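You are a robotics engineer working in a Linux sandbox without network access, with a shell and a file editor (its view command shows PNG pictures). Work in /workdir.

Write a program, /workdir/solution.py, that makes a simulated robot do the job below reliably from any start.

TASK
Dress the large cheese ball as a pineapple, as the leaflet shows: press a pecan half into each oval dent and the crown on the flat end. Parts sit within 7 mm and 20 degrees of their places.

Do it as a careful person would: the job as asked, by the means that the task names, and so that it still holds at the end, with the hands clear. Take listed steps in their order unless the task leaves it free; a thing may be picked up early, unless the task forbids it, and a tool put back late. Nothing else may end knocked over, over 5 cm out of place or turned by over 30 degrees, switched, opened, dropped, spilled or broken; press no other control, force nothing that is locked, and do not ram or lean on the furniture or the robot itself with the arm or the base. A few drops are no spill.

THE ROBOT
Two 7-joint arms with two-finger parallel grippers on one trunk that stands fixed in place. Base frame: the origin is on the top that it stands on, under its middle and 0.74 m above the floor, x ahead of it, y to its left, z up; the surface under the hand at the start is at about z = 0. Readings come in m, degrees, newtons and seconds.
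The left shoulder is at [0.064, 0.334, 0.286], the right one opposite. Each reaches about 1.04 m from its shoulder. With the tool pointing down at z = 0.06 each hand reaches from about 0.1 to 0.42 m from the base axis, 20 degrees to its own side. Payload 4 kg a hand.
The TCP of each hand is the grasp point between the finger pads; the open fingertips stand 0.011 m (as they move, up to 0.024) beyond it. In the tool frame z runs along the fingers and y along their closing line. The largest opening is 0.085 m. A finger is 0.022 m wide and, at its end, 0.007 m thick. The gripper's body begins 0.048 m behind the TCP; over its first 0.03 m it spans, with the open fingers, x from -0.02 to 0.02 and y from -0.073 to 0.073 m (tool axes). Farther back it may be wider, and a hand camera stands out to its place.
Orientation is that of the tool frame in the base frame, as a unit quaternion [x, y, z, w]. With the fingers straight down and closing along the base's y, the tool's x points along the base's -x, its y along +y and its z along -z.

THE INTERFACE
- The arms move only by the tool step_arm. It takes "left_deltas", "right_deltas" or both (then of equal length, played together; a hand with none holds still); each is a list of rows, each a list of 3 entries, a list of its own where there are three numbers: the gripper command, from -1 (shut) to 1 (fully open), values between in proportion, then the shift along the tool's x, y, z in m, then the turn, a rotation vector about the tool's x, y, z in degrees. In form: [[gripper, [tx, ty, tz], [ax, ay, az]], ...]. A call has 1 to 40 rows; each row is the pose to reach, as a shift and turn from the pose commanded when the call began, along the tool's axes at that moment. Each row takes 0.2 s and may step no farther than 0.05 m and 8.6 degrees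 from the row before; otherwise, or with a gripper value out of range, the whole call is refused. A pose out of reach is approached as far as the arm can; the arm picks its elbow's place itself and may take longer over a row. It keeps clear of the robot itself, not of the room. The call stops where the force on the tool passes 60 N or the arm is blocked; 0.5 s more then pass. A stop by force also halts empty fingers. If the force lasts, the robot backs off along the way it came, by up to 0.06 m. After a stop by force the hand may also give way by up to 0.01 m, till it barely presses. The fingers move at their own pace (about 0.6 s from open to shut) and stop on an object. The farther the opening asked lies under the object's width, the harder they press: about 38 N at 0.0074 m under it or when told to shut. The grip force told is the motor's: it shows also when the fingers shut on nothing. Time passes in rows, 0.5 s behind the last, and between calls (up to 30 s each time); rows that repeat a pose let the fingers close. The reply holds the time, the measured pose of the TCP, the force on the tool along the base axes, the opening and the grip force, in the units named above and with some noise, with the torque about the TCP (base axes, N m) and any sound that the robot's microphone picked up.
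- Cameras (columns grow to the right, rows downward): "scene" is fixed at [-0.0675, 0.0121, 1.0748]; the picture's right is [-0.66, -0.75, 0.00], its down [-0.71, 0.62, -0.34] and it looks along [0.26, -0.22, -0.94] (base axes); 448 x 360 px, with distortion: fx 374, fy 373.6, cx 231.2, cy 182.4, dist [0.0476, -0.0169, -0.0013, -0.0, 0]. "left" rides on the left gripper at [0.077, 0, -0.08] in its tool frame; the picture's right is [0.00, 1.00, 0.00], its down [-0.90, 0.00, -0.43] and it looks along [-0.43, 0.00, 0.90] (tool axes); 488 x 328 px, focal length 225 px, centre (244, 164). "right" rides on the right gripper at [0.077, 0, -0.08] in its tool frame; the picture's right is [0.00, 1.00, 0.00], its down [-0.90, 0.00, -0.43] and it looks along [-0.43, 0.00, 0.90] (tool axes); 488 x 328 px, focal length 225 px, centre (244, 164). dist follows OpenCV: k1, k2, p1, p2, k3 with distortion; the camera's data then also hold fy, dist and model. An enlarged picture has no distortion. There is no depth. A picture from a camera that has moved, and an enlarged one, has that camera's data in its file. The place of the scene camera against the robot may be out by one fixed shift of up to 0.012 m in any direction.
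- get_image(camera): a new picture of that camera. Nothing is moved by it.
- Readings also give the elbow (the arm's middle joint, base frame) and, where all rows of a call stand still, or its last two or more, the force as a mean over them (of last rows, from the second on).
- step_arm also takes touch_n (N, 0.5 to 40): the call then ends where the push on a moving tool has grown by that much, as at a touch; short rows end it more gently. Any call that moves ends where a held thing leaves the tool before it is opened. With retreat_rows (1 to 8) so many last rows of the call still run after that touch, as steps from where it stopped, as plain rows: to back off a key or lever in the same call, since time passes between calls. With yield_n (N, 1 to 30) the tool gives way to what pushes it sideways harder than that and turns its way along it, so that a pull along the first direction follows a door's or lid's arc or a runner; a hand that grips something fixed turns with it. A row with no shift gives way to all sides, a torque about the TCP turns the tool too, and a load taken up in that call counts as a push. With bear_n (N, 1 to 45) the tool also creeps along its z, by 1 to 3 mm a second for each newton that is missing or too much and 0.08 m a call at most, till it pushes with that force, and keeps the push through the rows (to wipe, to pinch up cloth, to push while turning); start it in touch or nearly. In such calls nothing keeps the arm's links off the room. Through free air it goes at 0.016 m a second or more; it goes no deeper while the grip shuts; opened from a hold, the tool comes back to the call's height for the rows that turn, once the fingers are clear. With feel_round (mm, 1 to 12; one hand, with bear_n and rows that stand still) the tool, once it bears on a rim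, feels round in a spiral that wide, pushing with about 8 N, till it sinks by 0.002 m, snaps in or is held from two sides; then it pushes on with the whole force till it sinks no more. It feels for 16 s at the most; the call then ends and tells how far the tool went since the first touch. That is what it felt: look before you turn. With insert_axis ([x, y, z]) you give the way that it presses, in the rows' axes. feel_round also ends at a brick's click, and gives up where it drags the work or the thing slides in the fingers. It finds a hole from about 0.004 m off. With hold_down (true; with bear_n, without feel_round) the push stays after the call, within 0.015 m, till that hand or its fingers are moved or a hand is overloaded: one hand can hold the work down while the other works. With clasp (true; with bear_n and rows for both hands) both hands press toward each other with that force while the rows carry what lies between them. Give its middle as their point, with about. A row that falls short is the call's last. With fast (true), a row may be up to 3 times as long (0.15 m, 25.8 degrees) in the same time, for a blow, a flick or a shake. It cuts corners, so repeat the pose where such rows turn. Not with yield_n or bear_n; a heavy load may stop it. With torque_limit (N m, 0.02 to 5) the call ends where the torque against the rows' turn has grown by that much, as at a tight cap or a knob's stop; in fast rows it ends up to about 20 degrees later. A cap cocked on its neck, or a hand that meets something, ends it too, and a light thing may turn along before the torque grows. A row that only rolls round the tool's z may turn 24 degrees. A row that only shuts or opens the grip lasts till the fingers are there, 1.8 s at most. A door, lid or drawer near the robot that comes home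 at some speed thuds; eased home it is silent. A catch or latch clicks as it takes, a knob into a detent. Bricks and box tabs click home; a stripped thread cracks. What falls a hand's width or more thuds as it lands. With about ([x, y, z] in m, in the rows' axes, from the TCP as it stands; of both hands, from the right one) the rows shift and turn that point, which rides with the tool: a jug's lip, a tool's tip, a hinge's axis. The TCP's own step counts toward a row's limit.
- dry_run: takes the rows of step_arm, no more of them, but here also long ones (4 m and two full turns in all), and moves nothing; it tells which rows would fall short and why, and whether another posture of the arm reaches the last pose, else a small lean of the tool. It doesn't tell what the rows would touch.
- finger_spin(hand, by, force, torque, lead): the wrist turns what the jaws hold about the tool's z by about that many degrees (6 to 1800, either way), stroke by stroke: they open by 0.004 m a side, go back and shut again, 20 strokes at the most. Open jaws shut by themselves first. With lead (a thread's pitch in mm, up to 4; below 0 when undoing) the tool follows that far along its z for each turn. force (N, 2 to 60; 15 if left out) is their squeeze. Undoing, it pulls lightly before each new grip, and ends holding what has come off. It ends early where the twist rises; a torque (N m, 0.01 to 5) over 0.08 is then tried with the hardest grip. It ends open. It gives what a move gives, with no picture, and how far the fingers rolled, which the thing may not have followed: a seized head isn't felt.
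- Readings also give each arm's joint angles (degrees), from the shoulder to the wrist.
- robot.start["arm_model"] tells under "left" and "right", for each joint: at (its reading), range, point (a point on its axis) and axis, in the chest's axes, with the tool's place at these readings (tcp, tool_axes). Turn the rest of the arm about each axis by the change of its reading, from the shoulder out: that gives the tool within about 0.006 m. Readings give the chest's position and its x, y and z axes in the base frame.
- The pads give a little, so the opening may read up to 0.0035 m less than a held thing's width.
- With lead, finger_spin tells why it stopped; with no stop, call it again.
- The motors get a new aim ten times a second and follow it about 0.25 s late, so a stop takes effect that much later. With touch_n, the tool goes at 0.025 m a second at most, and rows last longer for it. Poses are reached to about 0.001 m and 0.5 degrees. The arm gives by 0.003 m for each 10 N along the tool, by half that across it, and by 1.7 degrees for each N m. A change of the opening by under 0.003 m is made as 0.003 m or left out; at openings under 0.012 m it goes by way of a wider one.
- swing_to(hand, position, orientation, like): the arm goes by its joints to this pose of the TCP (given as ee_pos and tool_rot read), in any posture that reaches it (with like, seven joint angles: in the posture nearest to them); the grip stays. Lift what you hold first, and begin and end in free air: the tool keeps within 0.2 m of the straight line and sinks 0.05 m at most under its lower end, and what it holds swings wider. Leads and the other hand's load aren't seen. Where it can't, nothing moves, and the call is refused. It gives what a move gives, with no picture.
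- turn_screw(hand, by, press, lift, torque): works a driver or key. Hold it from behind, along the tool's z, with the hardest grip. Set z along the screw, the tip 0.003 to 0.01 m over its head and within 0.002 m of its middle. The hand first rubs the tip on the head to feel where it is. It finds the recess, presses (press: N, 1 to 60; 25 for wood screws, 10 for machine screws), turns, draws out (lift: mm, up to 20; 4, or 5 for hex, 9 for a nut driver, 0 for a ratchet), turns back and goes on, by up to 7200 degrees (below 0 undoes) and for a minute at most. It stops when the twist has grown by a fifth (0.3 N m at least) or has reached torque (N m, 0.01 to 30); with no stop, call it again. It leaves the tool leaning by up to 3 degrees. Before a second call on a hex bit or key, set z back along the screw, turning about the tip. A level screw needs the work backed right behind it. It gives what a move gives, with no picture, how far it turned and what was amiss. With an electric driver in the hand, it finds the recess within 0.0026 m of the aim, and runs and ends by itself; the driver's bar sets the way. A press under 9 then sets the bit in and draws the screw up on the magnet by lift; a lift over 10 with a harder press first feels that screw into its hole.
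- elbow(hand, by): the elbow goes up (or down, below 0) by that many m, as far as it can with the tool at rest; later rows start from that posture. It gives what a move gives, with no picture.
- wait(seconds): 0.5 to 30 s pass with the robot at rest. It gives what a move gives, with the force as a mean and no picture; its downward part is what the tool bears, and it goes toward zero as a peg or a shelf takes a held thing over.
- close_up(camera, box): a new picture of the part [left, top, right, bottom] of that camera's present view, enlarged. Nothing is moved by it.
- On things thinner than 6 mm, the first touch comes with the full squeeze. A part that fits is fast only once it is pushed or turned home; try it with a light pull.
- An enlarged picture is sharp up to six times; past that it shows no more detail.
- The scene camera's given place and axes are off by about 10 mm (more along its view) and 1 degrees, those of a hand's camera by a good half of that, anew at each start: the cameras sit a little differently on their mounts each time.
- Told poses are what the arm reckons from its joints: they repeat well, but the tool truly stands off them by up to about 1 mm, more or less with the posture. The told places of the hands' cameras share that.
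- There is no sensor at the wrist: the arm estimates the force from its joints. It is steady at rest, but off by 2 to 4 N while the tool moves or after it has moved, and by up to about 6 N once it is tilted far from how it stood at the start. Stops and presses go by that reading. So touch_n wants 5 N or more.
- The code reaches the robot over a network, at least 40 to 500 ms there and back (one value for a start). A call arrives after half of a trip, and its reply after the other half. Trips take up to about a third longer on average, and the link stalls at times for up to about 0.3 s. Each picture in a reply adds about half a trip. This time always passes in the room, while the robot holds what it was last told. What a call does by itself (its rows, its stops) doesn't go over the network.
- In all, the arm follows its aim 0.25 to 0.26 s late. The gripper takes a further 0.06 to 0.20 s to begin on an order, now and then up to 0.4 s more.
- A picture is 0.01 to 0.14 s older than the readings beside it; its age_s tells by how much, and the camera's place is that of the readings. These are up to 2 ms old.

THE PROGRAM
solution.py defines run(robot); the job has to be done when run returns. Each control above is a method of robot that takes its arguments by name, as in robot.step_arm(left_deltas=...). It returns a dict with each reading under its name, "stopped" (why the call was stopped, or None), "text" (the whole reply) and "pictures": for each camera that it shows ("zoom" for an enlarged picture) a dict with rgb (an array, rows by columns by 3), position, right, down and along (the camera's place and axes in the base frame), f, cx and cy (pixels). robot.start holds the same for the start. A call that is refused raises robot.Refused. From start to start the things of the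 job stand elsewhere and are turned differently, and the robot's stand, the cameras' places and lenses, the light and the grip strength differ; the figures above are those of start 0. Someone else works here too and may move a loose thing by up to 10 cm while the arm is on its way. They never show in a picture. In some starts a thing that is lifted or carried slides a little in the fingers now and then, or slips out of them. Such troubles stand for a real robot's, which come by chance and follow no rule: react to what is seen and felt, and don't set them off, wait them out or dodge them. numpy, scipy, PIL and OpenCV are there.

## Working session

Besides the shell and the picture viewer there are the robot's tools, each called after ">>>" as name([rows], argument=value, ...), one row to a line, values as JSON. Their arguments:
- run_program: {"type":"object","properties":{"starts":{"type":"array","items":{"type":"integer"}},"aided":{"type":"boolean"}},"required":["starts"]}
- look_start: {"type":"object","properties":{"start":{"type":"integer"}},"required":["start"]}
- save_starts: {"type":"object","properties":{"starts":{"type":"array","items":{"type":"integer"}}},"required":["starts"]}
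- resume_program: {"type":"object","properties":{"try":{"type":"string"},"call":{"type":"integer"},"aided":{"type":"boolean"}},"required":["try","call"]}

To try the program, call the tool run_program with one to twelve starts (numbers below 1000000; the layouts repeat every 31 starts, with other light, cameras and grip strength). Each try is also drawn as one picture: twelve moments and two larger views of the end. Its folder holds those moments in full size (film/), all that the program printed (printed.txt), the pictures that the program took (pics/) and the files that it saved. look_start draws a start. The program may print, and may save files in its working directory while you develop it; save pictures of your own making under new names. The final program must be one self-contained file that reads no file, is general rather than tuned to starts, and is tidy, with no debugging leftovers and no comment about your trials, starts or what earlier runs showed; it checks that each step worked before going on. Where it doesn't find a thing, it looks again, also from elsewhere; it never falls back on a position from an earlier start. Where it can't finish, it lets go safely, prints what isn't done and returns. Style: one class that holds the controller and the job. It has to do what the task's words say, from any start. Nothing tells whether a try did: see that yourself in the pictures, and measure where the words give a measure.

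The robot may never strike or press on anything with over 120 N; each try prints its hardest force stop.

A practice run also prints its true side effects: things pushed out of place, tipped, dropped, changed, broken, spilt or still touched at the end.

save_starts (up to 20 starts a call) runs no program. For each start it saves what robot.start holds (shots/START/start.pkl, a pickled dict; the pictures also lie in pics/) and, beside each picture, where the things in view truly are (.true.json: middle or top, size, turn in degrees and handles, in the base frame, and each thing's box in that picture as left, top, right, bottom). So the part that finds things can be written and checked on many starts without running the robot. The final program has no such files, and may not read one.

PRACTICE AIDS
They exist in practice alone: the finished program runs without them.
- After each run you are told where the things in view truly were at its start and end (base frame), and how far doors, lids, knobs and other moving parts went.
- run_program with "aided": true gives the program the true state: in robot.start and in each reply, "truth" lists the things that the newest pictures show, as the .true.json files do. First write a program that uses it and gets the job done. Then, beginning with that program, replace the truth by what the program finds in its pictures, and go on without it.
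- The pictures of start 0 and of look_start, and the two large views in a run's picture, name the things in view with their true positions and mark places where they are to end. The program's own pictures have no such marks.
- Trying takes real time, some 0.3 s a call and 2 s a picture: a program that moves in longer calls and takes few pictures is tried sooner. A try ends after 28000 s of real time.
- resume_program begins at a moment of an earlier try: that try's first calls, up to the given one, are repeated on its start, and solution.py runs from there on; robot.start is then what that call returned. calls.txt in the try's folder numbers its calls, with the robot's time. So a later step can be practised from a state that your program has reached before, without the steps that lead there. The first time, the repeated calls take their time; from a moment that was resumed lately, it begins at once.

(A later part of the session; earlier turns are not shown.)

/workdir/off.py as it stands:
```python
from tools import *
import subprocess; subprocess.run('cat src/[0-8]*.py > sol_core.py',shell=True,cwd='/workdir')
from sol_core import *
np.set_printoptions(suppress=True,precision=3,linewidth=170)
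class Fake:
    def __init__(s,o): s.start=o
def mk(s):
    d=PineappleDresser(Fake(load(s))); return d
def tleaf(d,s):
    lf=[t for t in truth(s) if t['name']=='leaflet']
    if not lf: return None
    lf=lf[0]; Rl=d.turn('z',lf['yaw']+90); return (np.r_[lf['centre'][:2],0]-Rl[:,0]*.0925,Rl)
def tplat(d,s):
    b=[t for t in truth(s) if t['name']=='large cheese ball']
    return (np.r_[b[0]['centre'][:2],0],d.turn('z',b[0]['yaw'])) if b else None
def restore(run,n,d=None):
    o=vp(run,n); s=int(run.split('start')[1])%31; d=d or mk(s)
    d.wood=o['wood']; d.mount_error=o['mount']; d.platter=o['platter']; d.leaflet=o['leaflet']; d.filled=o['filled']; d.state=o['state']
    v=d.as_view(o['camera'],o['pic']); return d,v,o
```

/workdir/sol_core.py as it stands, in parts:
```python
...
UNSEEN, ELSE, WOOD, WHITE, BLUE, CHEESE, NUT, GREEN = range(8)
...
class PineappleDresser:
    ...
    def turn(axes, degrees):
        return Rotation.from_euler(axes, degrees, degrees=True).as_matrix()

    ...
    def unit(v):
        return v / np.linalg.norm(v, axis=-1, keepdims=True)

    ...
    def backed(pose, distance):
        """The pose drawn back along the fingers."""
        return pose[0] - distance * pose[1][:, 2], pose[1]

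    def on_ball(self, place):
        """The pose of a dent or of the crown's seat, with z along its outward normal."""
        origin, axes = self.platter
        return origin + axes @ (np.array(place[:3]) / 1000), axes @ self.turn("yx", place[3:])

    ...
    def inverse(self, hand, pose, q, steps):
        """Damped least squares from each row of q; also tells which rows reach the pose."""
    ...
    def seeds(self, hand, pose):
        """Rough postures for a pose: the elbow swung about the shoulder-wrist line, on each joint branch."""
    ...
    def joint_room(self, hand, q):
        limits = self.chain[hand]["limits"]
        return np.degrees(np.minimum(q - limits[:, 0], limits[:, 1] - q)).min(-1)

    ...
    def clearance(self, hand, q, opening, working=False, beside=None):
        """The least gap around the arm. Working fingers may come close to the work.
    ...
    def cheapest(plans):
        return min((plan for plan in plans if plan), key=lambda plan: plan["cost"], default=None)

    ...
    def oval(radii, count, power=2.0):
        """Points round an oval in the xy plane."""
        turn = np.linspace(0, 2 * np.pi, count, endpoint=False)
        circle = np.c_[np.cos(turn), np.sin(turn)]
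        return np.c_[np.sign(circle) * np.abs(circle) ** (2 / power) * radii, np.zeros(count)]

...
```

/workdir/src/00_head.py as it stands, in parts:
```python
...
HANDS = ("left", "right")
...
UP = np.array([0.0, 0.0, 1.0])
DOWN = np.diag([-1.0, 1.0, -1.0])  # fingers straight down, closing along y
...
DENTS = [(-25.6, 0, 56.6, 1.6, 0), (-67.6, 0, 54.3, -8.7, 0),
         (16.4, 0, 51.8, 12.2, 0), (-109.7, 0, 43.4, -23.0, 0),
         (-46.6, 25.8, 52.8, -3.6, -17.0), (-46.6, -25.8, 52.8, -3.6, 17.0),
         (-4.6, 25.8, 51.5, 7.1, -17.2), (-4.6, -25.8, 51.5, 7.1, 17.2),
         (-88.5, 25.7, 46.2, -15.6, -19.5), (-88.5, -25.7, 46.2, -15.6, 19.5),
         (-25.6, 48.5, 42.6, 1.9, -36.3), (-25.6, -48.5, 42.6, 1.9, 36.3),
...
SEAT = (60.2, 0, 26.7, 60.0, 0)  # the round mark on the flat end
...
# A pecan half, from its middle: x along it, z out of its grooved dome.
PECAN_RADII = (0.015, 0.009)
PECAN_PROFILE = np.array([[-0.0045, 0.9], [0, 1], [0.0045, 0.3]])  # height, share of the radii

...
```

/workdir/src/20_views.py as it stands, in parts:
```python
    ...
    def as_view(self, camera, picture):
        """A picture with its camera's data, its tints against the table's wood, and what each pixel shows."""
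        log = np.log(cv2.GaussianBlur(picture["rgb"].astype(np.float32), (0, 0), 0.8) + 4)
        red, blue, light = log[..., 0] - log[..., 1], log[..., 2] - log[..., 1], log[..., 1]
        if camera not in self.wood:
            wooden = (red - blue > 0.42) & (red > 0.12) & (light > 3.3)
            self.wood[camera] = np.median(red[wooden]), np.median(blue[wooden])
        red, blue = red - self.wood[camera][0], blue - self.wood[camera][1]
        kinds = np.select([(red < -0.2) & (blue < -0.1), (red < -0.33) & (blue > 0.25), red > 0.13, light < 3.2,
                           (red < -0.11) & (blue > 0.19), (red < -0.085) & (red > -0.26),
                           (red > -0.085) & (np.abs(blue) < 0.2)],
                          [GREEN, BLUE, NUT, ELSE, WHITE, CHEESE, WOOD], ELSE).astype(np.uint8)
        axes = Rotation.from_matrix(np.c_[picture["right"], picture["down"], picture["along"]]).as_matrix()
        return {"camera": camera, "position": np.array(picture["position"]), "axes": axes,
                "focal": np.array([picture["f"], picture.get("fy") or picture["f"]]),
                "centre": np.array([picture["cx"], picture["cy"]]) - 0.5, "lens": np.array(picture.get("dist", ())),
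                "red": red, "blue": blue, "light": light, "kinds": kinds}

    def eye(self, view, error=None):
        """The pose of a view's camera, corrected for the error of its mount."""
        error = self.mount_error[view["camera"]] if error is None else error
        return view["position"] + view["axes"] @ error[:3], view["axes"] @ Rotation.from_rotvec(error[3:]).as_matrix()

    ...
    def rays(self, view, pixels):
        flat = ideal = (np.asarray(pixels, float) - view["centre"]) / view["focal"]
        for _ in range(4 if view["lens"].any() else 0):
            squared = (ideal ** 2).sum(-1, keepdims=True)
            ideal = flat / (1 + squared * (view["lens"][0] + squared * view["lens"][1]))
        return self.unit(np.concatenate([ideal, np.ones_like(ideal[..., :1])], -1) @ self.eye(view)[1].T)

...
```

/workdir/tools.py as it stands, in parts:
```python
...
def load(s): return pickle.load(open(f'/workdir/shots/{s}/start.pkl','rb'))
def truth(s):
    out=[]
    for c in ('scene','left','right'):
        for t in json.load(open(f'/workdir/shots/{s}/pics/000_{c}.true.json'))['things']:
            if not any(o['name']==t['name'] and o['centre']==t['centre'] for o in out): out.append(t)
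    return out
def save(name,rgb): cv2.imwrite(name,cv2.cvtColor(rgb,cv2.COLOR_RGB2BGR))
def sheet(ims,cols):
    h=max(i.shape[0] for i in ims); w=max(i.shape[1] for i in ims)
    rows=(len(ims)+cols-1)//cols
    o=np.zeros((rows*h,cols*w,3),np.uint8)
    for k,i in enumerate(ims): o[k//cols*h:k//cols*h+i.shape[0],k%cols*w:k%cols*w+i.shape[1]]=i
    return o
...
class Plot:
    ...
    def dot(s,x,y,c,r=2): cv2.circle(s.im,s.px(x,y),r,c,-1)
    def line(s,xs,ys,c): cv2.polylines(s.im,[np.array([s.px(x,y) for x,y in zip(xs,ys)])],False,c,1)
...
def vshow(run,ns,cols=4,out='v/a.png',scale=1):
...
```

View /workdir/start0/pics/000_scene.png

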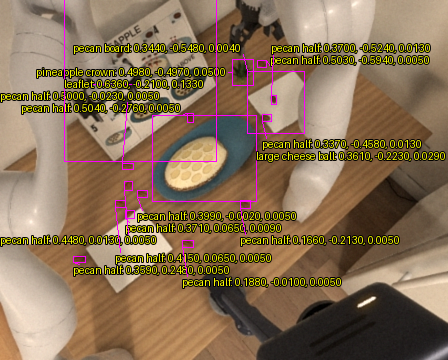

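```bash
cd /workdir; ls runs | tail -30; ls runs/037_start2 | head -100; cat shots/2/pics/000_scene.true.json | head -60
```

```text
017_start0
018_start0
019_start0
020_start0
021_start0
022_start0
023_start0
024_start0
025_start0
026_start0
027_start0
028_start0
029_start0
030_start0
031_start0
032_start0
033_start0
034_start0
035_start0
036_start0
037_start13
037_start2
037_start7
038_start13
039_start13
040_start13
041_start0
042_start13
043_start0
043_start5
calls.txt
film
film.png
pics
printed.txt
solution.py
v001.pkl
v002.pkl
v003.pkl
v004.pkl
v005.pkl
v006.pkl
v007.pkl
v008.pkl
v009.pkl
v010.pkl
v011.pkl
v012.pkl
v013.pkl
v014.pkl
v015.pkl
v016.pkl
v017.pkl
v018.pkl
v019.pkl
v020.pkl
v021.pkl
v022.pkl
v023.pkl
v024.pkl
v025.pkl
v026.pkl
v027.pkl
v028.pkl
v029.pkl
v030.pkl
v031.pkl
v032.pkl
v033.pkl
v034.pkl
v035.pkl
v036.pkl
v037.pkl
v038.pkl
v039.pkl
v040.pkl
v041.pkl
v042.pkl
v043.pkl
v044.pkl
v045.pkl
v046.pkl
v047.pkl
v048.pkl
v049.pkl
v050.pkl
v051.pkl
v052.pkl
{"time_s": 0.0, "things": [{"name": "large cheese ball", "centre": [0.41, -0.126, 0.029], "size": [0.36, 0.2, 0.057], "yaw": -92.0, "tilt": 0, "foot_top_z": [0.0, 0.057], "box": [173, 191, 229, 215]}, {"name": "pecan half", "centre": [0.372, -0.347, 0.013], "size": [0.03, 0.018, 0.009], "yaw": -18.0, "tilt": 0, "foot_top_z": [0.008, 0.017]}, {"name": "pecan half", "centre": [0.236, -0.1, 0.005], "size": [0.03, 0.018, 0.009], "yaw": -174.0, "tilt": 0, "foot_top_z": [0.0, 0.009]}, {"name": "pecan half", "centre": [0.252, -0.034, 0.005], "size": [0.03, 0.018, 0.009], "yaw": -105.0, "tilt": 0, "foot_top_z": [0.0, 0.009]}, {"name": "pecan half", "centre": [0.571, 0.143, 0.005], "size": [0.03, 0.018, 0.009], "yaw": 51.0, "tilt": 0, "foot_top_z": [0.0, 0.009], "box": [136, 217, 144, 220]}, {"name": "pecan half",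 "centre": [0.441, 0.172, 0.005], "size": [0.03, 0.018, 0.009], "yaw": -85.0, "tilt": 0, "foot_top_z": [0.0, 0.009]}, {"name": "pecan half", "centre": [0.402, -0.395, 0.013], "size": [0.03, 0.018, 0.009], "yaw": 105.0, "tilt": 0, "foot_top_z": [0.008, 0.017]}, {"name": "pecan half", "centre": [0.489, 0.163, 0.005], "size": [0.03, 0.018, 0.009], "yaw": 138.0, "tilt": 0, "foot_top_z": [0.0, 0.009]}, {"name": "pecan half", "centre": [0.373, 0.127, 0.005], "size": [0.03, 0.018, 0.009], "yaw": 50.0, "tilt": 180, "foot_top_z": [0.0, 0.009], "box": [181, 221, 189, 225]}, {"name": "pineapple crown", "centre": [0.616, -0.377, 0.05], "size": [0.054, 0.054, 0.1], "yaw": 178.0, "tilt": 0, "foot_top_z": [0.0, 0.1]}, {"name": "pecan board", "centre": [0.343, -0.437, 0.004], "size": [0.19, 0.16, 0.008], "yaw": -95.0, "tilt": 0, "foot_top_z": [0.0, 0.008], "box": [216, 183, 260, 194]}, {"name": "leaflet", "centre": [0.631, -0.104, 0.133], "size": [0.42, 0.193, 0.265], "yaw": -91.0, "tilt": 0, "foot_top_z": [0.0, 0.265], "box": [111, 136, 194, 218]}, {"name": "pecan board", "centre": [0.29, 0.218, 0.004], "size": [0.19, 0.16, 0.008], "yaw": -55.0, "tilt": 0, "foot_top_z": [0.0, 0.008], "box": [170, 222, 221, 246]}]}
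```

```bash
cd /workdir; cat runs/037_start2/printed.txt | head -40; python3 -c "
from tools import *
vshow('037_start2',[17,18,19,20,21,22,47,48,49,50,51,52],4,scale=.8)
"
```

```text
fit [115, 79, 72, 53, 263, 142, 189, 154] 0.37 [  0.4104  -0.1255 -91.4632] ('left', array([-1.3, -7.8, -5.1]), array([-0.33,  0.58, -0.54])) ('right', array([-4.8, -3.4,  2.3]), array([-0.26,  0.91,  0.35]))
fit [104, 77, 51, 53, 263, 141, 165, 154] 0.35 [  0.4105  -0.1255 -91.394 ] ('left', array([-1.5, -7.8, -5.1]), array([-0.33,  0.66, -0.59])) ('right', array([-4.7, -3.4,  2.4]), array([-0.25,  0.91,  0.27]))
[([0.41, -0.126, 0.029], -92.0)] 59.6 65.75439143180847
18 left pecan half [0.373 0.127 0.005] 180 65 71
20 left pecan half [0.373 0.127 0.005] 180 69 76
22 left pecan half [0.373 0.127 0.005] 180 78 84
24 right pecan half [ 0.372 -0.347  0.013] 0 87 93
26 right pecan half [ 0.372 -0.347  0.013] 0 91 98
28 right pecan half [ 0.372 -0.347  0.013] 0 97 104
30 right pecan half [ 0.236 -0.1    0.005] 0 100 108
32 right pecan half [ 0.236 -0.1    0.005] 0 105 114
34 right pecan half [ 0.236 -0.1    0.005] 0 109 118
36 right pecan half [ 0.252 -0.034  0.005] 0 112 122
38 right pecan half [ 0.252 -0.034  0.005] 0 118 128
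40 right pecan half [ 0.252 -0.034  0.005] 0 127 136
42 right pecan half [0.571 0.143 0.005] 0 132 141
44 right pecan half [0.571 0.143 0.005] 0 138 147
46 right pecan half [0.571 0.143 0.005] 0 143 152
48 right pineapple crown [ 0.616 -0.377  0.05 ] 0 150 158
50 right pineapple crown [ 0.616 -0.377  0.05 ] 0 155 163
52 right pineapple crown [ 0.616 -0.377  0.05 ] 0 167 173
```

View /workdir/v/a.png

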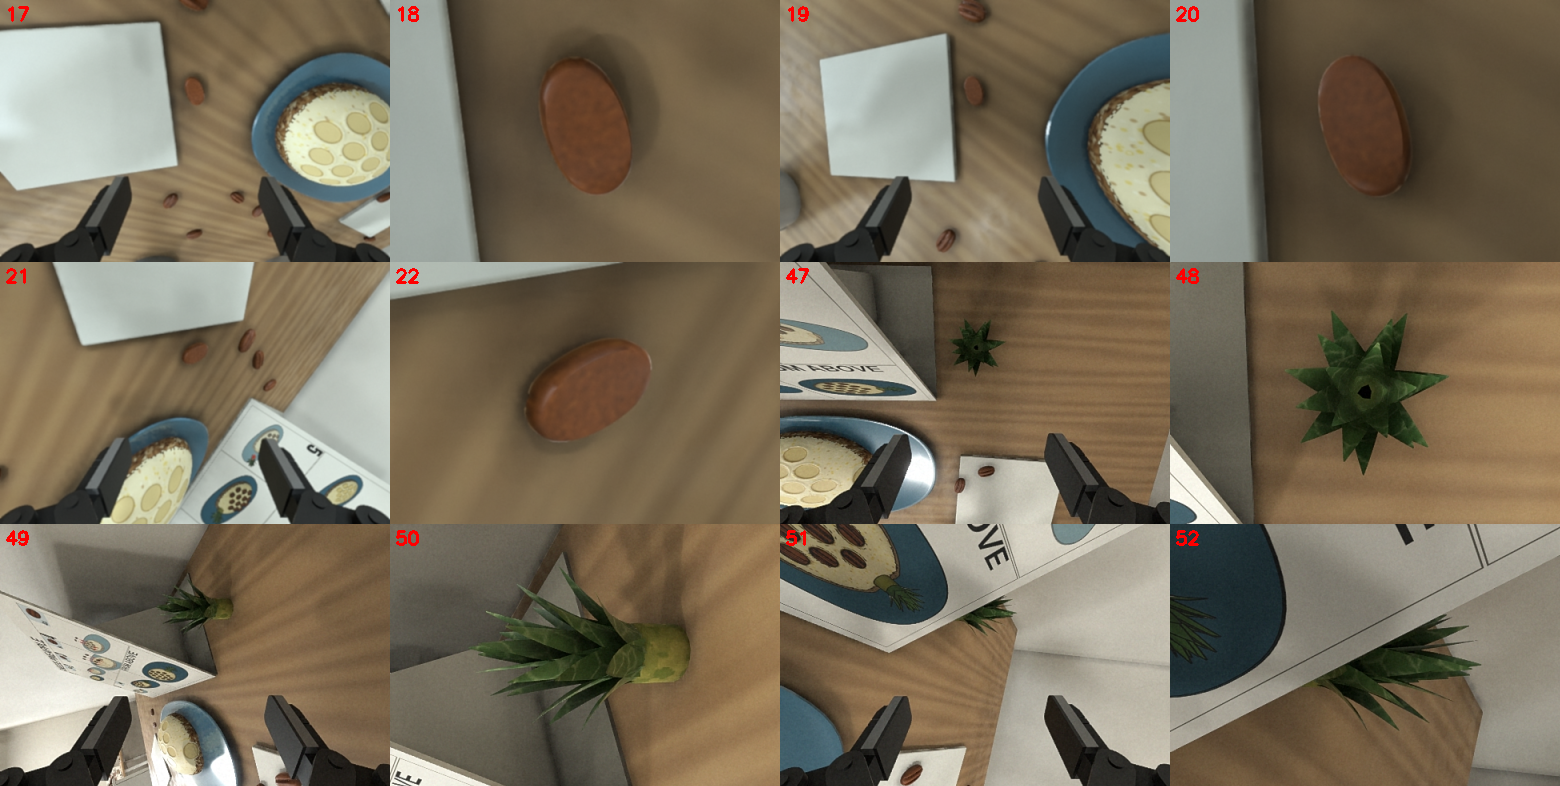

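```bash
cd /workdir; python3 - <<'E'
import re
p='src/00_head.py'; s=open(p).read()
s=s.replace("PECAN_RADII = (0.015, 0.009)\nPECAN_PROFILE = np.array([[-0.0045, 0.9], [0, 1], [0.0045, 0.3]])  # height, share of the radii",
"PECAN_RADII = (0.0153, 0.00905)\nPECAN_PROFILE = np.array([[-0.0045, 0.96], [-0.002, 1], [0, 1], [0.0015, 0.96], [0.003, 0.79], [0.0045, 0.5]])")
open(p,'w').write(s)
E
cat > t.py <<'E'
from off import *
import time,sys
L=pickle.load(open('v/L.pkl','rb'))
for s in range(int(sys.argv[1]),31,2):
    d=mk(s); d.leaflet,d.platter=L[s]; t0=time.time()
    cr=[t for t in truth(s) if t['name']=='pineapple crown']
    if cr: d.crown_axis=(np.r_[cr[0]['centre'][:2],.02],np.r_[cr[0]['centre'][:2],.075])
    out=[]
    for D in DENTS:
        c,R=d.on_ball(D); w=''
        for h in HANDS:
            k=0
            for g in (0,180):
                pose=(c+R[:,2]*.027,R@d.turn('z',g)@DOWN)
                k+=bool(d.plan(h,[d.backed(pose,.05),pose],.02))
            w+=str(k)
        out.append(w)
    c,R=d.on_ball(SEAT); cw=[]; d.crown_axis=None
    for phi in (0,15,30,45,60,78,90,102):
        w=''
        for h in HANDS:
            k=0
            for g in (0,180):
                pose=(c+R[:,2]*.06,R@d.turn('y',-phi)@d.turn('z',g)@DOWN)
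                k+=bool(d.plan(h,[(pose[0]+.04*R[:,2]+.03*UP,pose[1]),pose,d.backed(pose,.07)],.075))
            w+=str(k)
        cw.append(w)
    pk=[]
    for h in HANDS:
        side, shoulder = (1 if h == "left" else -1), d.chain[h]["point"][1]; w=''
        for bearing in (75,105,45,135,10,-25):
            outward = d.turn("z", side * bearing); position = shoulder + outward @ [0.28, 0, 0.07]
            plan = d.cheapest(d.plan(h, [(position, outward @ d.turn("z", roll) @ DOWN)]) for roll in (0, 90, -90, 180))
            w+='x' if plan and plan['gap']>.03 else '.'
        pk.append(w)
    print(s,' '.join(out),'|',' '.join(cw),'|',pk,round(time.time()-t0,1),flush=True)
E
python3 t.py 0 > v/o0.txt & sleep 1; python3 t.py 1 > v/o1.txt; wait; sort -n v/o0.txt v/o1.txt
```

```text
0 22 22 22 22 22 20 02 20 22 22 02 20 02 20 | 02 02 02 02 02 22 22 11 | ['xxx.xx', 'xxx.xx'] 0.7
1 22 22 22 22 22 22 02 20 22 22 02 20 02 20 | 02 02 02 02 02 22 22 11 | ['xxx.xx', 'xxx.xx'] 0.8
2 22 22 22 22 22 22 22 22 22 22 00 20 00 22 | 02 02 02 02 22 22 22 11 | ['xxx.xx', 'xxx.xx'] 0.8
3 22 22 20 22 22 20 22 10 22 22 02 10 22 00 | 02 02 02 00 00 20 20 11 | ['xxxxxx', 'xxxxxx'] 0.7
4 22 22 22 22 22 20 22 20 22 20 22 00 22 00 | 02 02 02 02 22 22 22 11 | ['...x.x', '..x.xx'] 0.8
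5 22 02 22 02 22 02 22 00 22 01 22 00 22 02 | 00 20 20 20 22 22 02 01 | ['xxxxxx', '.xx.xx'] 0.7
6 22 22 22 22 22 22 02 20 22 22 02 20 02 20 | 02 02 02 02 02 22 22 11 | ['xxx.xx', 'xxx.xx'] 0.7
7 22 22 22 22 22 22 22 20 22 22 02 20 00 22 | 02 02 02 02 22 22 22 11 | ['xxx.xx', '..xxxx'] 0.8
8 22 22 22 22 22 22 22 20 22 22 22 20 22 20 | 02 02 02 02 22 22 22 11 | ['xxx.xx', 'xxx.xx'] 0.8
9 22 22 20 22 22 20 22 20 22 22 02 10 22 00 | 02 02 02 00 00 20 20 11 | ['xxxxxx', 'xxxxxx'] 0.7
10 22 22 22 02 22 22 22 22 22 22 00 20 00 20 | 02 02 02 02 22 22 22 11 | ['...x.x', '..x.xx'] 0.8
11 22 22 22 22 22 22 22 20 22 22 00 20 00 22 | 02 02 02 02 22 22 22 11 | ['xxx.xx', 'xxx.xx'] 0.8
12 22 22 02 22 22 22 02 20 22 22 02 20 00 22 | 02 02 02 02 02 22 22 11 | ['xxx.xx', 'xxx.xx'] 0.7
13 22 22 20 22 22 22 02 22 02 22 02 22 02 22 | 00 00 00 00 10 20 22 11 | ['.x.x.x', '..x.xx'] 0.7
14 22 22 02 22 22 22 02 20 22 22 00 20 00 20 | 02 02 02 02 02 22 22 11 | ['xxx.xx', 'xxx.xx'] 0.7
15 22 22 22 22 22 22 22 20 22 22 02 20 22 22 | 02 02 02 02 22 22 22 11 | ['xxx.xx', 'xxxxxx'] 0.8
16 22 22 22 22 22 22 02 20 22 22 02 20 02 20 | 02 02 02 02 02 22 22 11 | ['xxx.xx', 'xxx.xx'] 0.7
17 22 22 22 22 22 22 22 20 22 22 02 20 22 22 | 02 02 02 02 22 22 22 11 | ['xxxxxx', 'xxx.xx'] 0.8
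18 22 22 22 22 22 22 02 20 22 22 02 20 02 20 | 02 02 02 02 02 22 22 11 | ['xxx.xx', 'xxx.xx'] 0.8
19 22 22 22 22 22 22 02 20 22 22 02 20 02 20 | 02 02 02 02 02 22 22 11 | ['x.xxxx', 'xxx.xx'] 0.7
20 22 22 22 22 22 22 22 20 22 22 02 20 22 22 | 02 02 02 02 22 22 22 11 | ['xxxxxx', 'xxx.xx'] 0.8
21 22 22 22 22 22 22 22 20 22 22 00 20 00 22 | 02 02 02 02 22 22 22 11 | ['xxxxxx', 'xxx.xx'] 0.8
22 22 22 02 22 22 22 02 20 22 22 02 20 02 20 | 02 02 02 02 02 22 22 11 | ['xxx.xx', 'xxx.xx'] 0.7
23 22 22 22 22 22 22 22 20 22 22 22 20 22 20 | 02 02 02 02 22 22 22 11 | ['xxx.xx', 'xxxxxx'] 0.8
24 22 22 02 22 22 22 02 20 22 22 02 20 00 20 | 02 02 02 02 02 22 22 11 | ['xxxxxx', 'xxx.xx'] 0.7
25 22 22 20 22 22 22 22 20 22 22 02 20 22 22 | 02 00 00 00 20 22 22 11 | ['xxx.xx', 'xxxxxx'] 0.7
26 22 22 22 20 22 20 22 22 11 20 02 00 01 00 | 00 20 22 22 22 22 22 10 | ['xxx.xx', 'xxx.xx'] 0.8
27 22 22 02 22 22 22 02 20 22 22 02 20 00 20 | 02 02 02 02 02 22 22 11 | ['xxx.xx', 'xxx.xx'] 0.7
28 22 22 22 21 20 22 22 22 20 22 20 22 20 02 | 00 02 02 22 22 22 22 11 | ['xxxxxx', 'xxx.xx'] 0.7
29 22 22 20 22 22 20 22 10 22 22 02 10 22 00 | 02 02 00 00 00 20 20 10 | ['xxxxxx', 'xxxxxx'] 0.6
30 22 22 02 22 22 22 02 20 22 22 02 20 02 20 | 02 02 02 02 02 22 22 11 | ['xxx.xx', 'xxx.xx'] 0.7
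```

```bash
cd /workdir; cat > t.py <<'E'
from off import *
import time,sys
L=pickle.load(open('v/L.pkl','rb'))
print(load(0)['arm_model']['left']['range'])
for s,di in [(2,10),(2,12),(3,13),(4,11),(4,13),(5,7),(5,11),(7,12),(10,10),(11,10),(14,12),(26,11),(26,13)]:
    d=mk(s); d.leaflet,d.platter=L[s]
    c,R=d.on_ball(DENTS[di])
    print(s,di,c,R[:,2],'wrist',c+R[:,2]*.336)
    for h in HANDS:
        for g in (0,180):
            pose=(c+R[:,2]*.027,R@d.turn('z',g)@DOWN)
            for nm,p in (('at',pose),('hover',d.backed(pose,.05))):
                se=d.seeds(h,p)
                if not len(se): print('  ',h,g,nm,'no seeds',np.linalg.norm(p[0]-.309*p[1][:,2]-d.chain[h]['point'][1]).round(3)); continue
                q,ok=d.inverse(h,p,se,12); q=q[ok]
                q=(q+np.pi)%(2*np.pi)-np.pi
                room=d.joint_room(h,q); gap=d.clearance(h,q,.02,True)
                sc=np.minimum(room/9,gap/.008); b=sc.argmax()
                lim=np.radians(load(s)['arm_model'][h]['range']); room2=np.degrees(np.minimum(q-lim[:,0],lim[:,1]-q)).min(1); b2=np.minimum(room2/9,gap/.008).argmax()
                print('  ',h,g,nm,'room %.0f gap %.3f'%(room[b],gap[b]),np.degrees(q[b]).round(0),'| full: %.0f %.3f'%(room2[b2],gap[b2]),np.degrees(q[b2]).round(0))
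E
python3 t.py
```

```text
[[-175.0, 175.0], [-126.0, 126.0], [-175.0, 175.0], [2.0, 145.0], [-175.0, 175.0], [-117.0, 117.0], [-175.0, 175.0]]
2 10 [ 0.459 -0.102  0.043] [ 0.59  -0.054  0.805] wrist [ 0.658 -0.12   0.313]
   left 0 at no seeds 0.748
   left 0 hover no seeds 0.776
   left 180 at no seeds 0.748
   left 180 hover no seeds 0.776
   right 0 at room 13 gap 0.010 [ 39.  68.  48.  63. -47. 104.  94.] | full: 20 0.010 [-152.  -64. -155.   61.  -31.   97.   86.]
   right 0 hover room 3 gap 0.003 [  -2.   85.  -90.   50. -125. -114. -148.] | full: 8 0.003 [-159.  -63. -167.   51.  -22.  102.   78.]
   right 180 at room 13 gap 0.010 [ 39.  68.  48.  63. -47. 104. -86.] | full: 20 0.010 [-152.  -64. -155.   61.  -31.   97.  -94.]
   right 180 hover room 3 gap 0.003 [  -2.   85.  -90.   50. -125. -114.   32.] | full: 8 0.003 [-159.  -63. -167.   51.  -22.  102. -102.]
2 12 [ 0.461 -0.06   0.04 ] [0.623 0.149 0.768] wrist [ 0.67  -0.01   0.298]
   left 0 at room -3 gap -0.007 [  44.   82.   67.   38.  -84.  120. -104.] | full: -3 -0.007 [-138.  -82. -113.   35.  -83.  120. -104.]
   left 0 hover room 2 gap -0.003 [  21.   87.  -88.   18.   53.  115. -139.] | full: -1 -0.003 [-150.  -79. -146.   19.  123. -118.   64.]
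   left 180 at room -3 gap -0.007 [ 44.  82.  67.  38. -84. 120.  76.] | full: -3 -0.007 [-138.  -82. -113.   35.  -83.  120.   76.]
   left 180 hover room 2 gap -0.003 [ 20.  87. -88.  18.  53. 115.  41.] | full: -1 -0.003 [-150.  -79. -146.   19.  123. -118. -116.]
   right 0 at room -1 gap -0.003 [ 43.  78.  57.  42. -53. 118.  84.] | full: -2 -0.003 [-140.  -79. -123.   40.  -52.  119.   85.]
   right 0 hover room -3 gap -0.003 [ 25.  77. -11.  21.  -1. 120.  60.] | full: -3 -0.003 [-158.  -77.  158.   23.   10.  120.   59.]
   right 180 at room -1 gap -0.003 [ 43.  78.  57.  42. -53. 118. -96.] | full: -2 -0.003 [-140.  -79. -123.   40.  -52.  119.  -95.]
   right 180 hover room -3 gap -0.003 [  25.   77.  -11.   21.   -1.  120. -120.] | full: -3 -0.003 [-158.  -77.  158.   23.   10.  120. -121.]
3 13 [ 0.226 -0.143  0.04 ] [-0.617  0.17   0.768] wrist [ 0.019 -0.085  0.298]
   left 0 at room 34 gap 0.021 [ 68.  54. -42. 111.  89.  72. 108.] | full: 31 0.021 [-121.  -59.  127.  114.   94.   81.  108.]
   left 0 hover room 22 gap 0.002 [ 61.  63. -67. 111.  91.  95. 108.] | full: 23 0.002 [-123.  -62.  113.  114.   92.   94.  108.]
   left 180 at room 34 gap 0.021 [ 68.  54. -42. 111.  89.  72. -72.] | full: 31 0.021 [-121.  -59.  127.  114.   94.   81.  -72.]
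   left 180 hover room 22 gap 0.002 [ 61.  63. -67. 111.  91.  95. -72.] | full: 23 0.002 [-123.  -62.  113.  114.   92.   94.  -72.]
   right 0 at room 3 gap 0.021 [  53.   81.  -81.  142.   71.  112. -110.] | full: 3 0.021 [  53.   81.  -81.  142.   71.  112. -110.]
   right 0 hover room 6 gap 0.005 [  78.   38.  -38.  139. -120.  -63.   97.] | full: 6 0.017 [ -40.  -42. -126.  139. -167.  -26.  164.]
   right 180 at room 3 gap 0.021 [ 53.  81. -81. 142.  71. 112.  70.] | full: 3 0.021 [ 53.  81. -81. 142.  71. 112.  70.]
   right 180 hover room 6 gap 0.005 [ 78.  37. -38. 139.  60.  63.  97.] | full: 6 0.017 [ -40.  -42. -126.  139. -167.  -26.  -16.]
4 11 [ 0.289 -0.137  0.043] [-0.41  -0.428  0.805] wrist [ 0.151 -0.281  0.313]
   left 0 at room -1 gap -0.017 [ 56.  83. -79.  65.  89. 118. 109.] | full: -1 -0.017 [ 56.  83. -79.  65.  89. 118. 109.]
   left 0 hover room -5 gap -0.024 [ 60.  80. -80.  58.  88. 122. 112.] | full: -5 -0.024 [ 60.  80. -80.  58.  88. 122. 112.]
   left 180 at room -1 gap -0.017 [ 56.  83. -79.  65.  89. 118. -71.] | full: -1 -0.017 [ 56.  83. -79.  65.  89. 118. -71.]
   left 180 hover room -5 gap -0.024 [ 60.  80. -80.  58.  88. 122. -68.] | full: -5 -0.024 [ 60.  80. -80.  58.  88. 122. -68.]
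   right 0 at no seeds 0.107
   right 0 hover no seeds 0.101
   right 180 at no seeds 0.107
   right 180 hover no seeds 0.101
4 13 [ 0.26  -0.107  0.04 ] [-0.568 -0.297  0.768] wrist [ 0.07  -0.207  0.298]
   left 0 at room 50 gap 0.009 [ 97.  53.  14.  88.  29.  61. 125.] | full: 50 0.009 [ 97.  53.  14.  88.  29.  61. 125.]
   left 0 hover room 48 gap 0.006 [100.  51.  14.  84.  26.  68. 127.] | full: 48 0.006 [100.  51.  14.  84.  26.  68. 127.]
   left 180 at room 56 gap 0.009 [ 97.  53.  14.  88.  29.  61. -55.] | full: 56 0.009 [ 97.  53.  14.  88.  29.  61. -55.]
   left 180 hover room 49 gap 0.005 [100.  51.  14.  84.  26.  68. -53.] | full: 49 0.005 [100.  51.  14.  84.  26.  68. -53.]
   right 0 at no seeds 0.129
   right 0 hover no seeds 0.126
   right 180 at no seeds 0.129
   right 180 hover no seeds 0.126
5 7 [0.165 0.051 0.051] [-0.289 -0.134  0.948] wrist [0.068 0.006 0.37 ]
   left 0 at room 9 gap 0.001 [ 42.  80. -98. 127.  73. 108.  97.] | full: 15 0.001 [-133.  -40.  126.  130. -119.  -57.  -59.]
   left 0 hover room 21 gap 0.014 [  71.   24.  -26.  124. -145.  -50.  -35.] | full: 19 0.014 [-136.  -35.  118.  126.   52.   63.  127.]
   left 180 at room 9 gap 0.001 [ 42.  80. -98. 127.  73. 108. -83.] | full: 15 0.001 [-133.  -40.  126.  130. -119.  -57.  121.]
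   left 180 hover room 21 gap 0.014 [  71.   24.  -26.  124. -145.  -50.  145.] | full: 19 0.014 [-136.  -35.  118.  126.   52.   63.  -53.]
   right 0 at room 19 gap 0.001 [  89.   29.    0.  126. -134.  -23.  142.] | full: 18 0.001 [-123.  -34.  141.  127. -109.  -40.  122.]
   right 0 hover room 20 gap 0.014 [112.  22.  27. 125.  15.  27.  -7.] | full: 20 0.014 [112.  22.  27. 125.  15.  27.  -7.]
   right 180 at room 19 gap 0.001 [  89.   29.    0.  126. -134.  -23.  -38.] | full: 18 0.001 [-123.  -34.  141.  127. -109.  -40.  -58.]
   right 180 hover room 21 gap 0.014 [  71.   24.  -26.  124. -131.  -38.  -42.] | full: 19 0.014 [-136.  -35.  118.  126. -114.  -54.  -57.]
5 11 [0.142 0.071 0.043] [-0.59  -0.054  0.805] wrist [-0.057  0.053  0.313]
   left 0 at room 10 gap -0.020 [147.  46.  49. 135.   3.  25. 160.] | full: 10 -0.020 [147.  46.  49. 135.   3.  25. 160.]
   left 0 hover room -6 gap -0.021 [ -28.  -41. -126.  129. -176.  -36.  -18.] | full: -1 -0.021 [ -28.  -41. -126.  129. -176.  -36.  -18.]
   left 180 at room -2 gap -0.023 [ 147.   46.   49.  135. -177.  -25.  160.] | full: -2 -0.023 [ 147.   46.   49.  135. -177.  -25.  160.]
   left 180 hover room -22 gap -0.043 [-94. -36. 143. 131.  57.  64. -82.] | full: 14 -0.043 [-94. -36. 143. 131.  57.  64. -82.]
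   right 0 at room 30 gap -0.029 [ 95.  43. -16. 115.  62.  55. -68.] | full: 30 -0.029 [ 95.  43. -16. 115.  62.  55. -68.]
   right 0 hover room -26 gap -0.023 [-113.  -60.  111.  115.   77.   96.  -80.] | full: 21 -0.023 [-113.  -60.  111.  115.   77.   96.  -80.]
   right 180 at room 30 gap -0.029 [ 95.  43. -16. 115.  62.  55. 112.] | full: 30 -0.029 [ 95.  43. -16. 115.  62.  55. 112.]
   right 180 hover room -26 gap -0.043 [ -95.  -41.  147.  115. -117.  -67.  -68.] | full: 28 -0.043 [ -95.  -41.  147.  115. -117.  -67.  -68.]
7 12 [ 0.4   -0.097  0.04 ] [0.623 0.149 0.768] wrist [ 0.609 -0.047  0.298]
   left 0 at room -0 gap -0.002 [  55.   79.   68.   52.   97. -117.   79.] | full: -1 -0.002 [-128.  -80. -112.   49.   97. -118.   79.]
   left 0 hover room 12 gap 0.003 [  17.   86.  -89.   39.   49.  105. -153.] | full: 3 0.003 [-137.  -73. -133.   40.  -64.  114. -108.]
   left 180 at room -0 gap -0.002 [  55.   79.   68.   52.   97. -117. -101.] | full: -1 -0.002 [-128.  -80. -112.   49.   97. -118. -101.]
   left 180 hover room 12 gap 0.003 [ 17.  86. -89.  39.  49. 105.  27.] | full: 3 0.003 [-137.  -73. -133.   40.  -64.  114.   72.]
   right 0 at room 14 gap 0.001 [  48.   68.   48.   68.  140. -103.  -88.] | full: 17 0.001 [-139.  -66. -143.   65.  148. -100.  -92.]
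   right 0 hover room 3 gap 0.003 [  5.  82. -79.  54.  48. 114.  28.] | full: 7 0.003 [-160.  -62.  168.   56.    1.  100.   62.]
   right 180 at room 14 gap 0.001 [  48.   68.   48.   68.  140. -103.   92.] | full: 17 0.001 [-139.  -66. -143.   65.  148. -100.   88.]
   right 180 hover room 3 gap 0.003 [   5.   82.  -79.   54.   48.  114. -152.] | full: 7 0.003 [-160.  -62.  168.   56.    1.  100. -118.]
10 10 [ 0.378 -0.032  0.043] [0.449 0.387 0.805] wrist [0.529 0.098 0.313]
   left 0 at room 42 gap 0.001 [  43.   52.   28.   91.  -56.   75. -121.] | full: 33 0.001 [-133.  -57. -139.   89.  118.  -84.   64.]
   left 0 hover room 37 gap -0.006 [  40.   50.   29.   87.  -52.   80. -124.] | full: 28 -0.006 [-136.  -54. -138.   86.  -59.   89. -118.]
   left 180 at room 42 gap 0.001 [ 43.  53.  28.  91. -56.  75.  59.] | full: 33 0.001 [-133.  -57. -139.   89.  118.  -84. -116.]
   left 180 hover room 37 gap -0.006 [ 40.  50.  29.  87. -52.  80.  56.] | full: 28 -0.006 [-136.  -54. -138.   86.  -59.   89.   62.]
   right 0 at room 7 gap 0.001 [ 67.  76.  70.  63. -49. 110. 126.] | full: 20 0.001 [-155.  -66.  144.   62.   25.   96.   74.]
   right 0 hover room -5 gap -0.006 [ 65.  79.  81.  52. -57. 122. 124.] | full: 9 -0.006 [-155.  -70.  133.   51.   33.  108.   72.]
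   right 180 at room 7 gap 0.001 [ 67.  76.  70.  63. -49. 110. -54.] | full: 20 0.001 [-155.  -66.  144.   62.   25.   96. -106.]
   right 180 hover room -5 gap -0.006 [ 65.  79.  81.  52. -57. 122. -56.] | full: 9 -0.006 [-155.  -70.  133.   51.   33.  108. -108.]
11 10 [ 0.431 -0.101  0.043] [ 0.592 -0.033  0.805] wrist [ 0.63  -0.113  0.313]
   left 0 at room 6 gap 0.006 [  40.   78.   11.   22.  149. -111.   53.] | full: 6 0.006 [  40.   78.   11.   22.  149. -111.   53.]
   left 0 hover no seeds 0.75
   left 180 at room 6 gap 0.005 [  40.   78.   11.   22.  149. -111. -127.] | full: 6 0.005 [  40.   78.   11.   22.  149. -111. -127.]
   left 180 hover no seeds 0.75
   right 0 at room 16 gap 0.012 [ 43.  66.  49.  70. -46. 101.  98.] | full: 21 0.012 [-149.  -61. -154.   68.  -30.   93.   88.]
   right 0 hover room 6 gap 0.005 [ -4.  85. -90.  58.  53. 111.  28.] | full: 7 0.005 [-168.  -59.  168.   60.   -4.   95.   68.]
   right 180 at room 16 gap 0.012 [ 43.  66.  49.  70. -46. 101. -82.] | full: 21 0.012 [-149.  -61. -154.   68.  -30.   93.  -92.]
   right 180 hover room 6 gap 0.005 [  -4.   85.  -90.   58.   53.  111. -152.] | full: 7 0.005 [-168.  -59.  168.   60.   -4.   95. -112.]
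14 12 [ 0.448 -0.163  0.04 ] [0.614 0.181 0.768] wrist [ 0.655 -0.102  0.298]
   left 0 at no seeds 0.735
   left 0 hover no seeds 0.757
   left 180 at no seeds 0.735
   left 180 hover no seeds 0.757
   right 0 at room 16 gap 0.002 [  36.   67.   36.   61.  153. -101.  -87.] | full: 16 0.002 [  36.   67.   36.   61.  153. -101.  -87.]
   right 0 hover room 4 gap 0.001 [ 36.  70.  47.  50. -35. 113.  95.] | full: 2 0.001 [-173.  -69.  145.   50.   23.  108.   60.]
   right 180 at room 16 gap 0.002 [  36.   67.   36.   61.  153. -101.   93.] | full: 16 0.002 [  36.   67.   36.   61.  153. -101.   93.]
   right 180 hover room 4 gap 0.001 [ 36.  70.  47.  50. -35. 113. -85.] | full: 2 0.001 [-173.  -69.  145.   50.   23.  108. -120.]
26 11 [ 0.26  -0.102  0.043] [ 0.185 -0.563  0.805] wrist [ 0.322 -0.292  0.313]
   left 0 at room 16 gap 0.060 [ 67.  68.   0.  47.   3. 101.  97.] | full: 16 0.060 [ 67.  68.   0.  47.   3. 101.  97.]
   left 0 hover room 3 gap 0.107 [ 67.  71.  -0.  32.   3. 114.  97.] | full: 4 0.107 [-117.  -71.  169.   32.   13.  113.   96.]
   left 180 at room 16 gap 0.060 [ 67.  68.   0.  47.   3. 101. -83.] | full: 16 0.060 [ 67.  68.   0.  47.   3. 101. -83.]
   left 180 hover room 4 gap 0.107 [ 67.  71.  -0.  32.   3. 113. -83.] | full: 4 0.107 [-117.  -71.  169.   32.   13.  113.  -84.]
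   right 0 at room 6 gap 0.060 [-39.  78. -84. 139.  79.  41. 100.] | full: 6 0.060 [-39.  78. -84. 139.  79.  41. 100.]
   right 0 hover room 8 gap 0.068 [-46.  73. -90. 137.  62.  44. 115.] | full: 8 0.068 [-46.  73. -90. 137.  62.  44. 115.]
   right 180 at room 6 gap 0.060 [-39.  78. -84. 139.  79.  41. -80.] | full: 6 0.060 [-39.  78. -84. 139.  79.  41. -80.]
   right 180 hover room 8 gap 0.068 [-46.  73. -90. 137.  62.  44. -65.] | full: 8 0.068 [-46.  73. -90. 137.  62.  44. -65.]
26 13 [ 0.219 -0.113  0.04 ] [-0.005 -0.64   0.768] wrist [ 0.218 -0.329  0.298]
   left 0 at room 14 gap 0.023 [ 80.  69.  12.  46.   1. 103.  96.] | full: 14 0.023 [ 80.  69.  12.  46.   1. 103.  96.]
   left 0 hover room 2 gap 0.033 [ 80.  73.  11.  30.   1. 115.  96.] | full: 2 0.034 [-102.  -73. -168.   30.    1.  115.   98.]
   left 180 at room 14 gap 0.023 [ 80.  69.  12.  47.   1. 103. -84.] | full: 14 0.023 [ 80.  69.  12.  47.   1. 103. -84.]
   left 180 hover room 2 gap 0.033 [ 80.  73.  11.  30.   1. 115. -84.] | full: 2 0.033 [-102.  -73. -168.   30.    1.  115.  -82.]
   right 0 at no seeds 0.156
   right 0 hover no seeds 0.165
   right 180 at no seeds 0.156
   right 180 hover no seeds 0.165
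```

```bash
cd /workdir; cat > t.py <<'E'
from off import *
import time,sys
L=pickle.load(open('v/L.pkl','rb'))
for s in range(int(sys.argv[1]),31,2):
    d=mk(s); d.leaflet,d.platter=L[s]; t0=time.time()
    cr=[t for t in truth(s) if t['name']=='pineapple crown']
    if cr: d.crown_axis=(np.r_[cr[0]['centre'][:2],.02],np.r_[cr[0]['centre'][:2],.075])
    out=[]
    for i,D in enumerate(DENTS):
        c,R=d.on_ball(D); res=None
        for dl in (0,3,6,9,12,15,18,21,25):
            for b in (range(0,360,45) if dl else [0]):
                R2=R@d.turn('zyz',[-b,dl,b])
                for h in HANDS:
                    for g in (0,180):
                        pose=(c+R2[:,2]*.027,R2@d.turn('z',g)@DOWN)
                        p=res or d.plan(h,[d.backed(pose,.04),pose],.02)
                        if p and not res: res=(dl,b,h[0],round(p['gap']*1e3))
            if res: break
        if not res or res[0]: out.append((i,res))
    print(s,out,flush=True)
E
python3 t.py 0 > v/o0.txt & sleep 1; python3 t.py 1 > v/o1.txt; wait; sort -n v/o0.txt v/o1.txt
```

```text
0 []
1 []
2 [(10, (3, 225, 'r', 10)), (12, (6, 225, 'l', 11))]
3 [(13, (3, 0, 'l', 22))]
4 [(11, (6, 90, 'l', 12)), (13, (3, 45, 'l', 9))]
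5 [(7, (3, 90, 'l', 5)), (11, (6, 180, 'l', 4))]
6 []
7 [(12, (3, 225, 'l', 8))]
8 []
9 [(13, (3, 0, 'l', 22))]
10 [(10, (6, 270, 'l', 11)), (12, (9, 270, 'l', 12))]
11 [(10, (3, 225, 'r', 12)), (12, (3, 225, 'l', 9))]
12 [(12, (3, 225, 'r', 5))]
13 []
14 [(10, (3, 225, 'r', 10)), (12, (3, 225, 'r', 9))]
15 []
16 []
17 []
18 []
19 []
20 []
21 [(10, (6, 225, 'l', 10)), (12, (9, 270, 'l', 11))]
22 []
23 []
24 [(12, (3, 270, 'r', 10))]
25 []
26 [(11, (3, 0, 'r', 34)), (13, (3, 90, 'l', 21))]
27 [(12, (6, 270, 'r', 13))]
28 []
29 [(13, (3, 0, 'l', 24))]
30 []
```

```bash
cd /workdir; python3 - <<'E'
p='src/20_views.py'; s=open(p).read()
old=s[s.index("        kinds = np.select("):s.index("        axes = Rotation.from_matrix(np.c_[picture")]
new='''        rules = {GREEN: (red < -0.2) & (blue < -0.1) | (red < -0.1) & (blue < -0.27),
                 BLUE: (red < -0.33) & (blue > 0.25), NUT: red > 0.13, ELSE: light < 3.2,
                 WHITE: (red < -0.11) & (blue > 0.19), CHEESE: (red < -0.085) & (red > -0.26),
                 WOOD: (red > -0.085) & (np.abs(blue) < 0.2)}
        kinds = np.select(list(rules.values()), list(rules), ELSE).astype(np.uint8)
'''
open(p,'w').write(s.replace(old,new))
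E
cat > t.py <<'E'
from off import *
PAL=np.array([[0,0,0],[90,90,90],[200,150,80],[255,255,255],[0,80,255],[255,255,0],[255,0,0],[0,200,0]],np.uint8)
ims=[]; P=Plot((0,180),(0,70),900,500,(10,5))
for run,ns in (('037_start2',(48,50,52)),('037_start7',(46,48,50)),('042_start13',(54,56,58))):
    for n in ns:
        try: d,v,o=restore(run,n)
        except FileNotFoundError: continue
        ims+=[o['pic']['rgb'],PAL[v['kinds']]]
        t=[t for t in o['truth'] if t['name']=='pineapple crown']
        if not t or (run,n)==('037_start2',52): continue
        c=np.array(t[0]['centre']); c[2]=.06; eye=d.eye(v)[0]
        m=cv2.morphologyEx((v['kinds']==GREEN).astype(np.uint8),cv2.MORPH_OPEN,np.ones((3,3)))
        k,lab,st,ce=cv2.connectedComponentsWithStats(m); b=1+st[1:,4].argmax()
        hull=cv2.convexHull(np.argwhere(lab==b)[:,::-1].astype(np.int32))[:,0]
        outward = d.oval(1, 36)[:, :2]
        touch = outward * ((hull @ outward.T).max(0) + 0.3)[:, None]
        along = outward[:, ::-1] * [-1, 1]
        touch += along * (along @ hull.mean(0))[:, None]
        planes = d.unit(np.cross(d.rays(v, touch + 20 * along), d.rays(v, touch - 20 * along)))
        col=tuple(int(x) for x in np.random.randint(0,200,3))
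        for m_ in planes: P.dot(np.degrees(np.arccos(m_[2])),-1000*m_@(c-eye),col,3)
a=np.radians(np.arange(181)); prof=np.array([[-60,13.5],[-12,33],[12,34],[30,22],[39,8]])
P.line(np.degrees(a),(np.cos(a)[:,None]*prof[:,0]+np.sin(a)[:,None]*prof[:,1]).max(1),(255,0,0))
save('v/a.png',cv2.resize(sheet(ims,6),None,fx=.55,fy=.55,interpolation=cv2.INTER_AREA)); save('v/b.png',P.im)
E
python3 t.py
```

```text
(no output)
```

View /workdir/v/a.png

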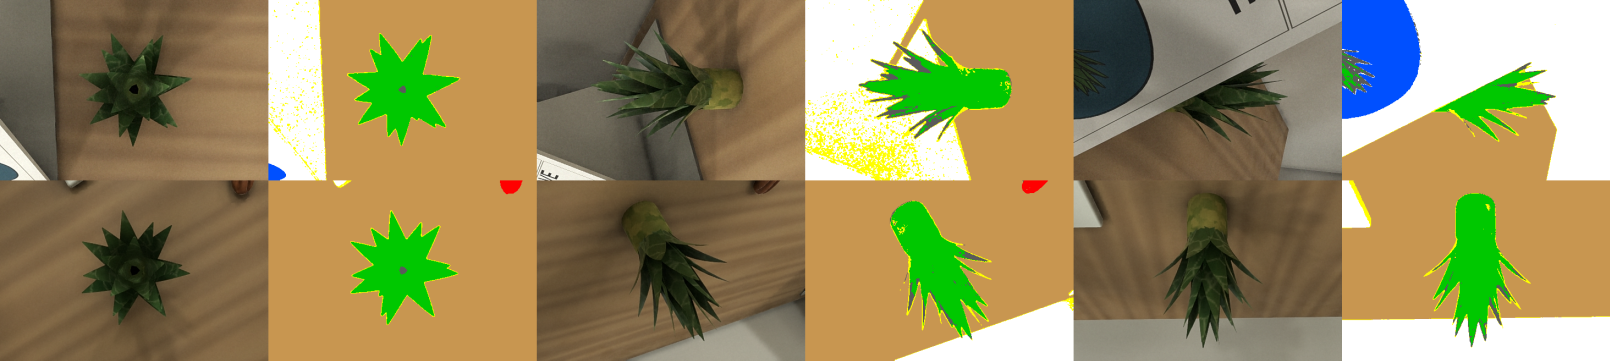

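View /workdir/v/b.png

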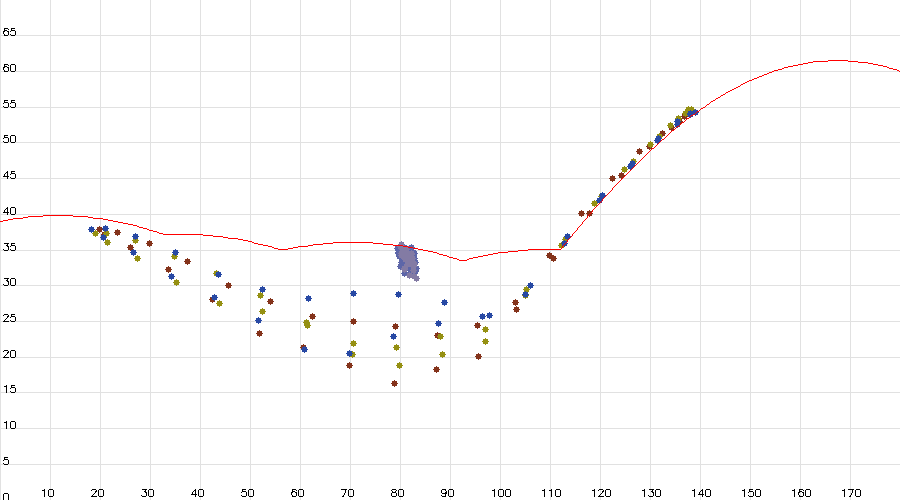

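```bash
cd /workdir; python3 - <<'E'
s=open('t.py').read()
s=s.replace("m=cv2.morphologyEx((v['kinds']==GREEN).astype(np.uint8),cv2.MORPH_OPEN,np.ones((3,3)))",
"pm=v['focal'][0]/np.linalg.norm(c-eye)/1000; D=lambda r:cv2.getStructuringElement(cv2.MORPH_ELLIPSE,(2*int(r*pm)+1,)*2); m=cv2.morphologyEx((v['kinds']==GREEN).astype(np.uint8),cv2.MORPH_CLOSE,D(1)); m=cv2.morphologyEx(m,cv2.MORPH_OPEN,D(5)); ims[-1][m>0]=(0,90,0)")
s=s.replace("[[-60,13.5],[-12,33],[12,34],[30,22],[39,8]]","[[-59,13.5],[-10,17],[5,18],[20,10]]")
open('t.py','w').write(s)
E
python3 t.py; python3 -c "
import cv2,numpy as np
a=cv2.imread('v/a.png'); b=cv2.imread('v/b.png'); o=np.zeros((a.shape[0]+500,a.shape[1],3),np.uint8); o[:a.shape[0]]=a; o[a.shape[0]:,:900]=b; cv2.imwrite('v/a.png',o)"
```

```text
(no output)
```

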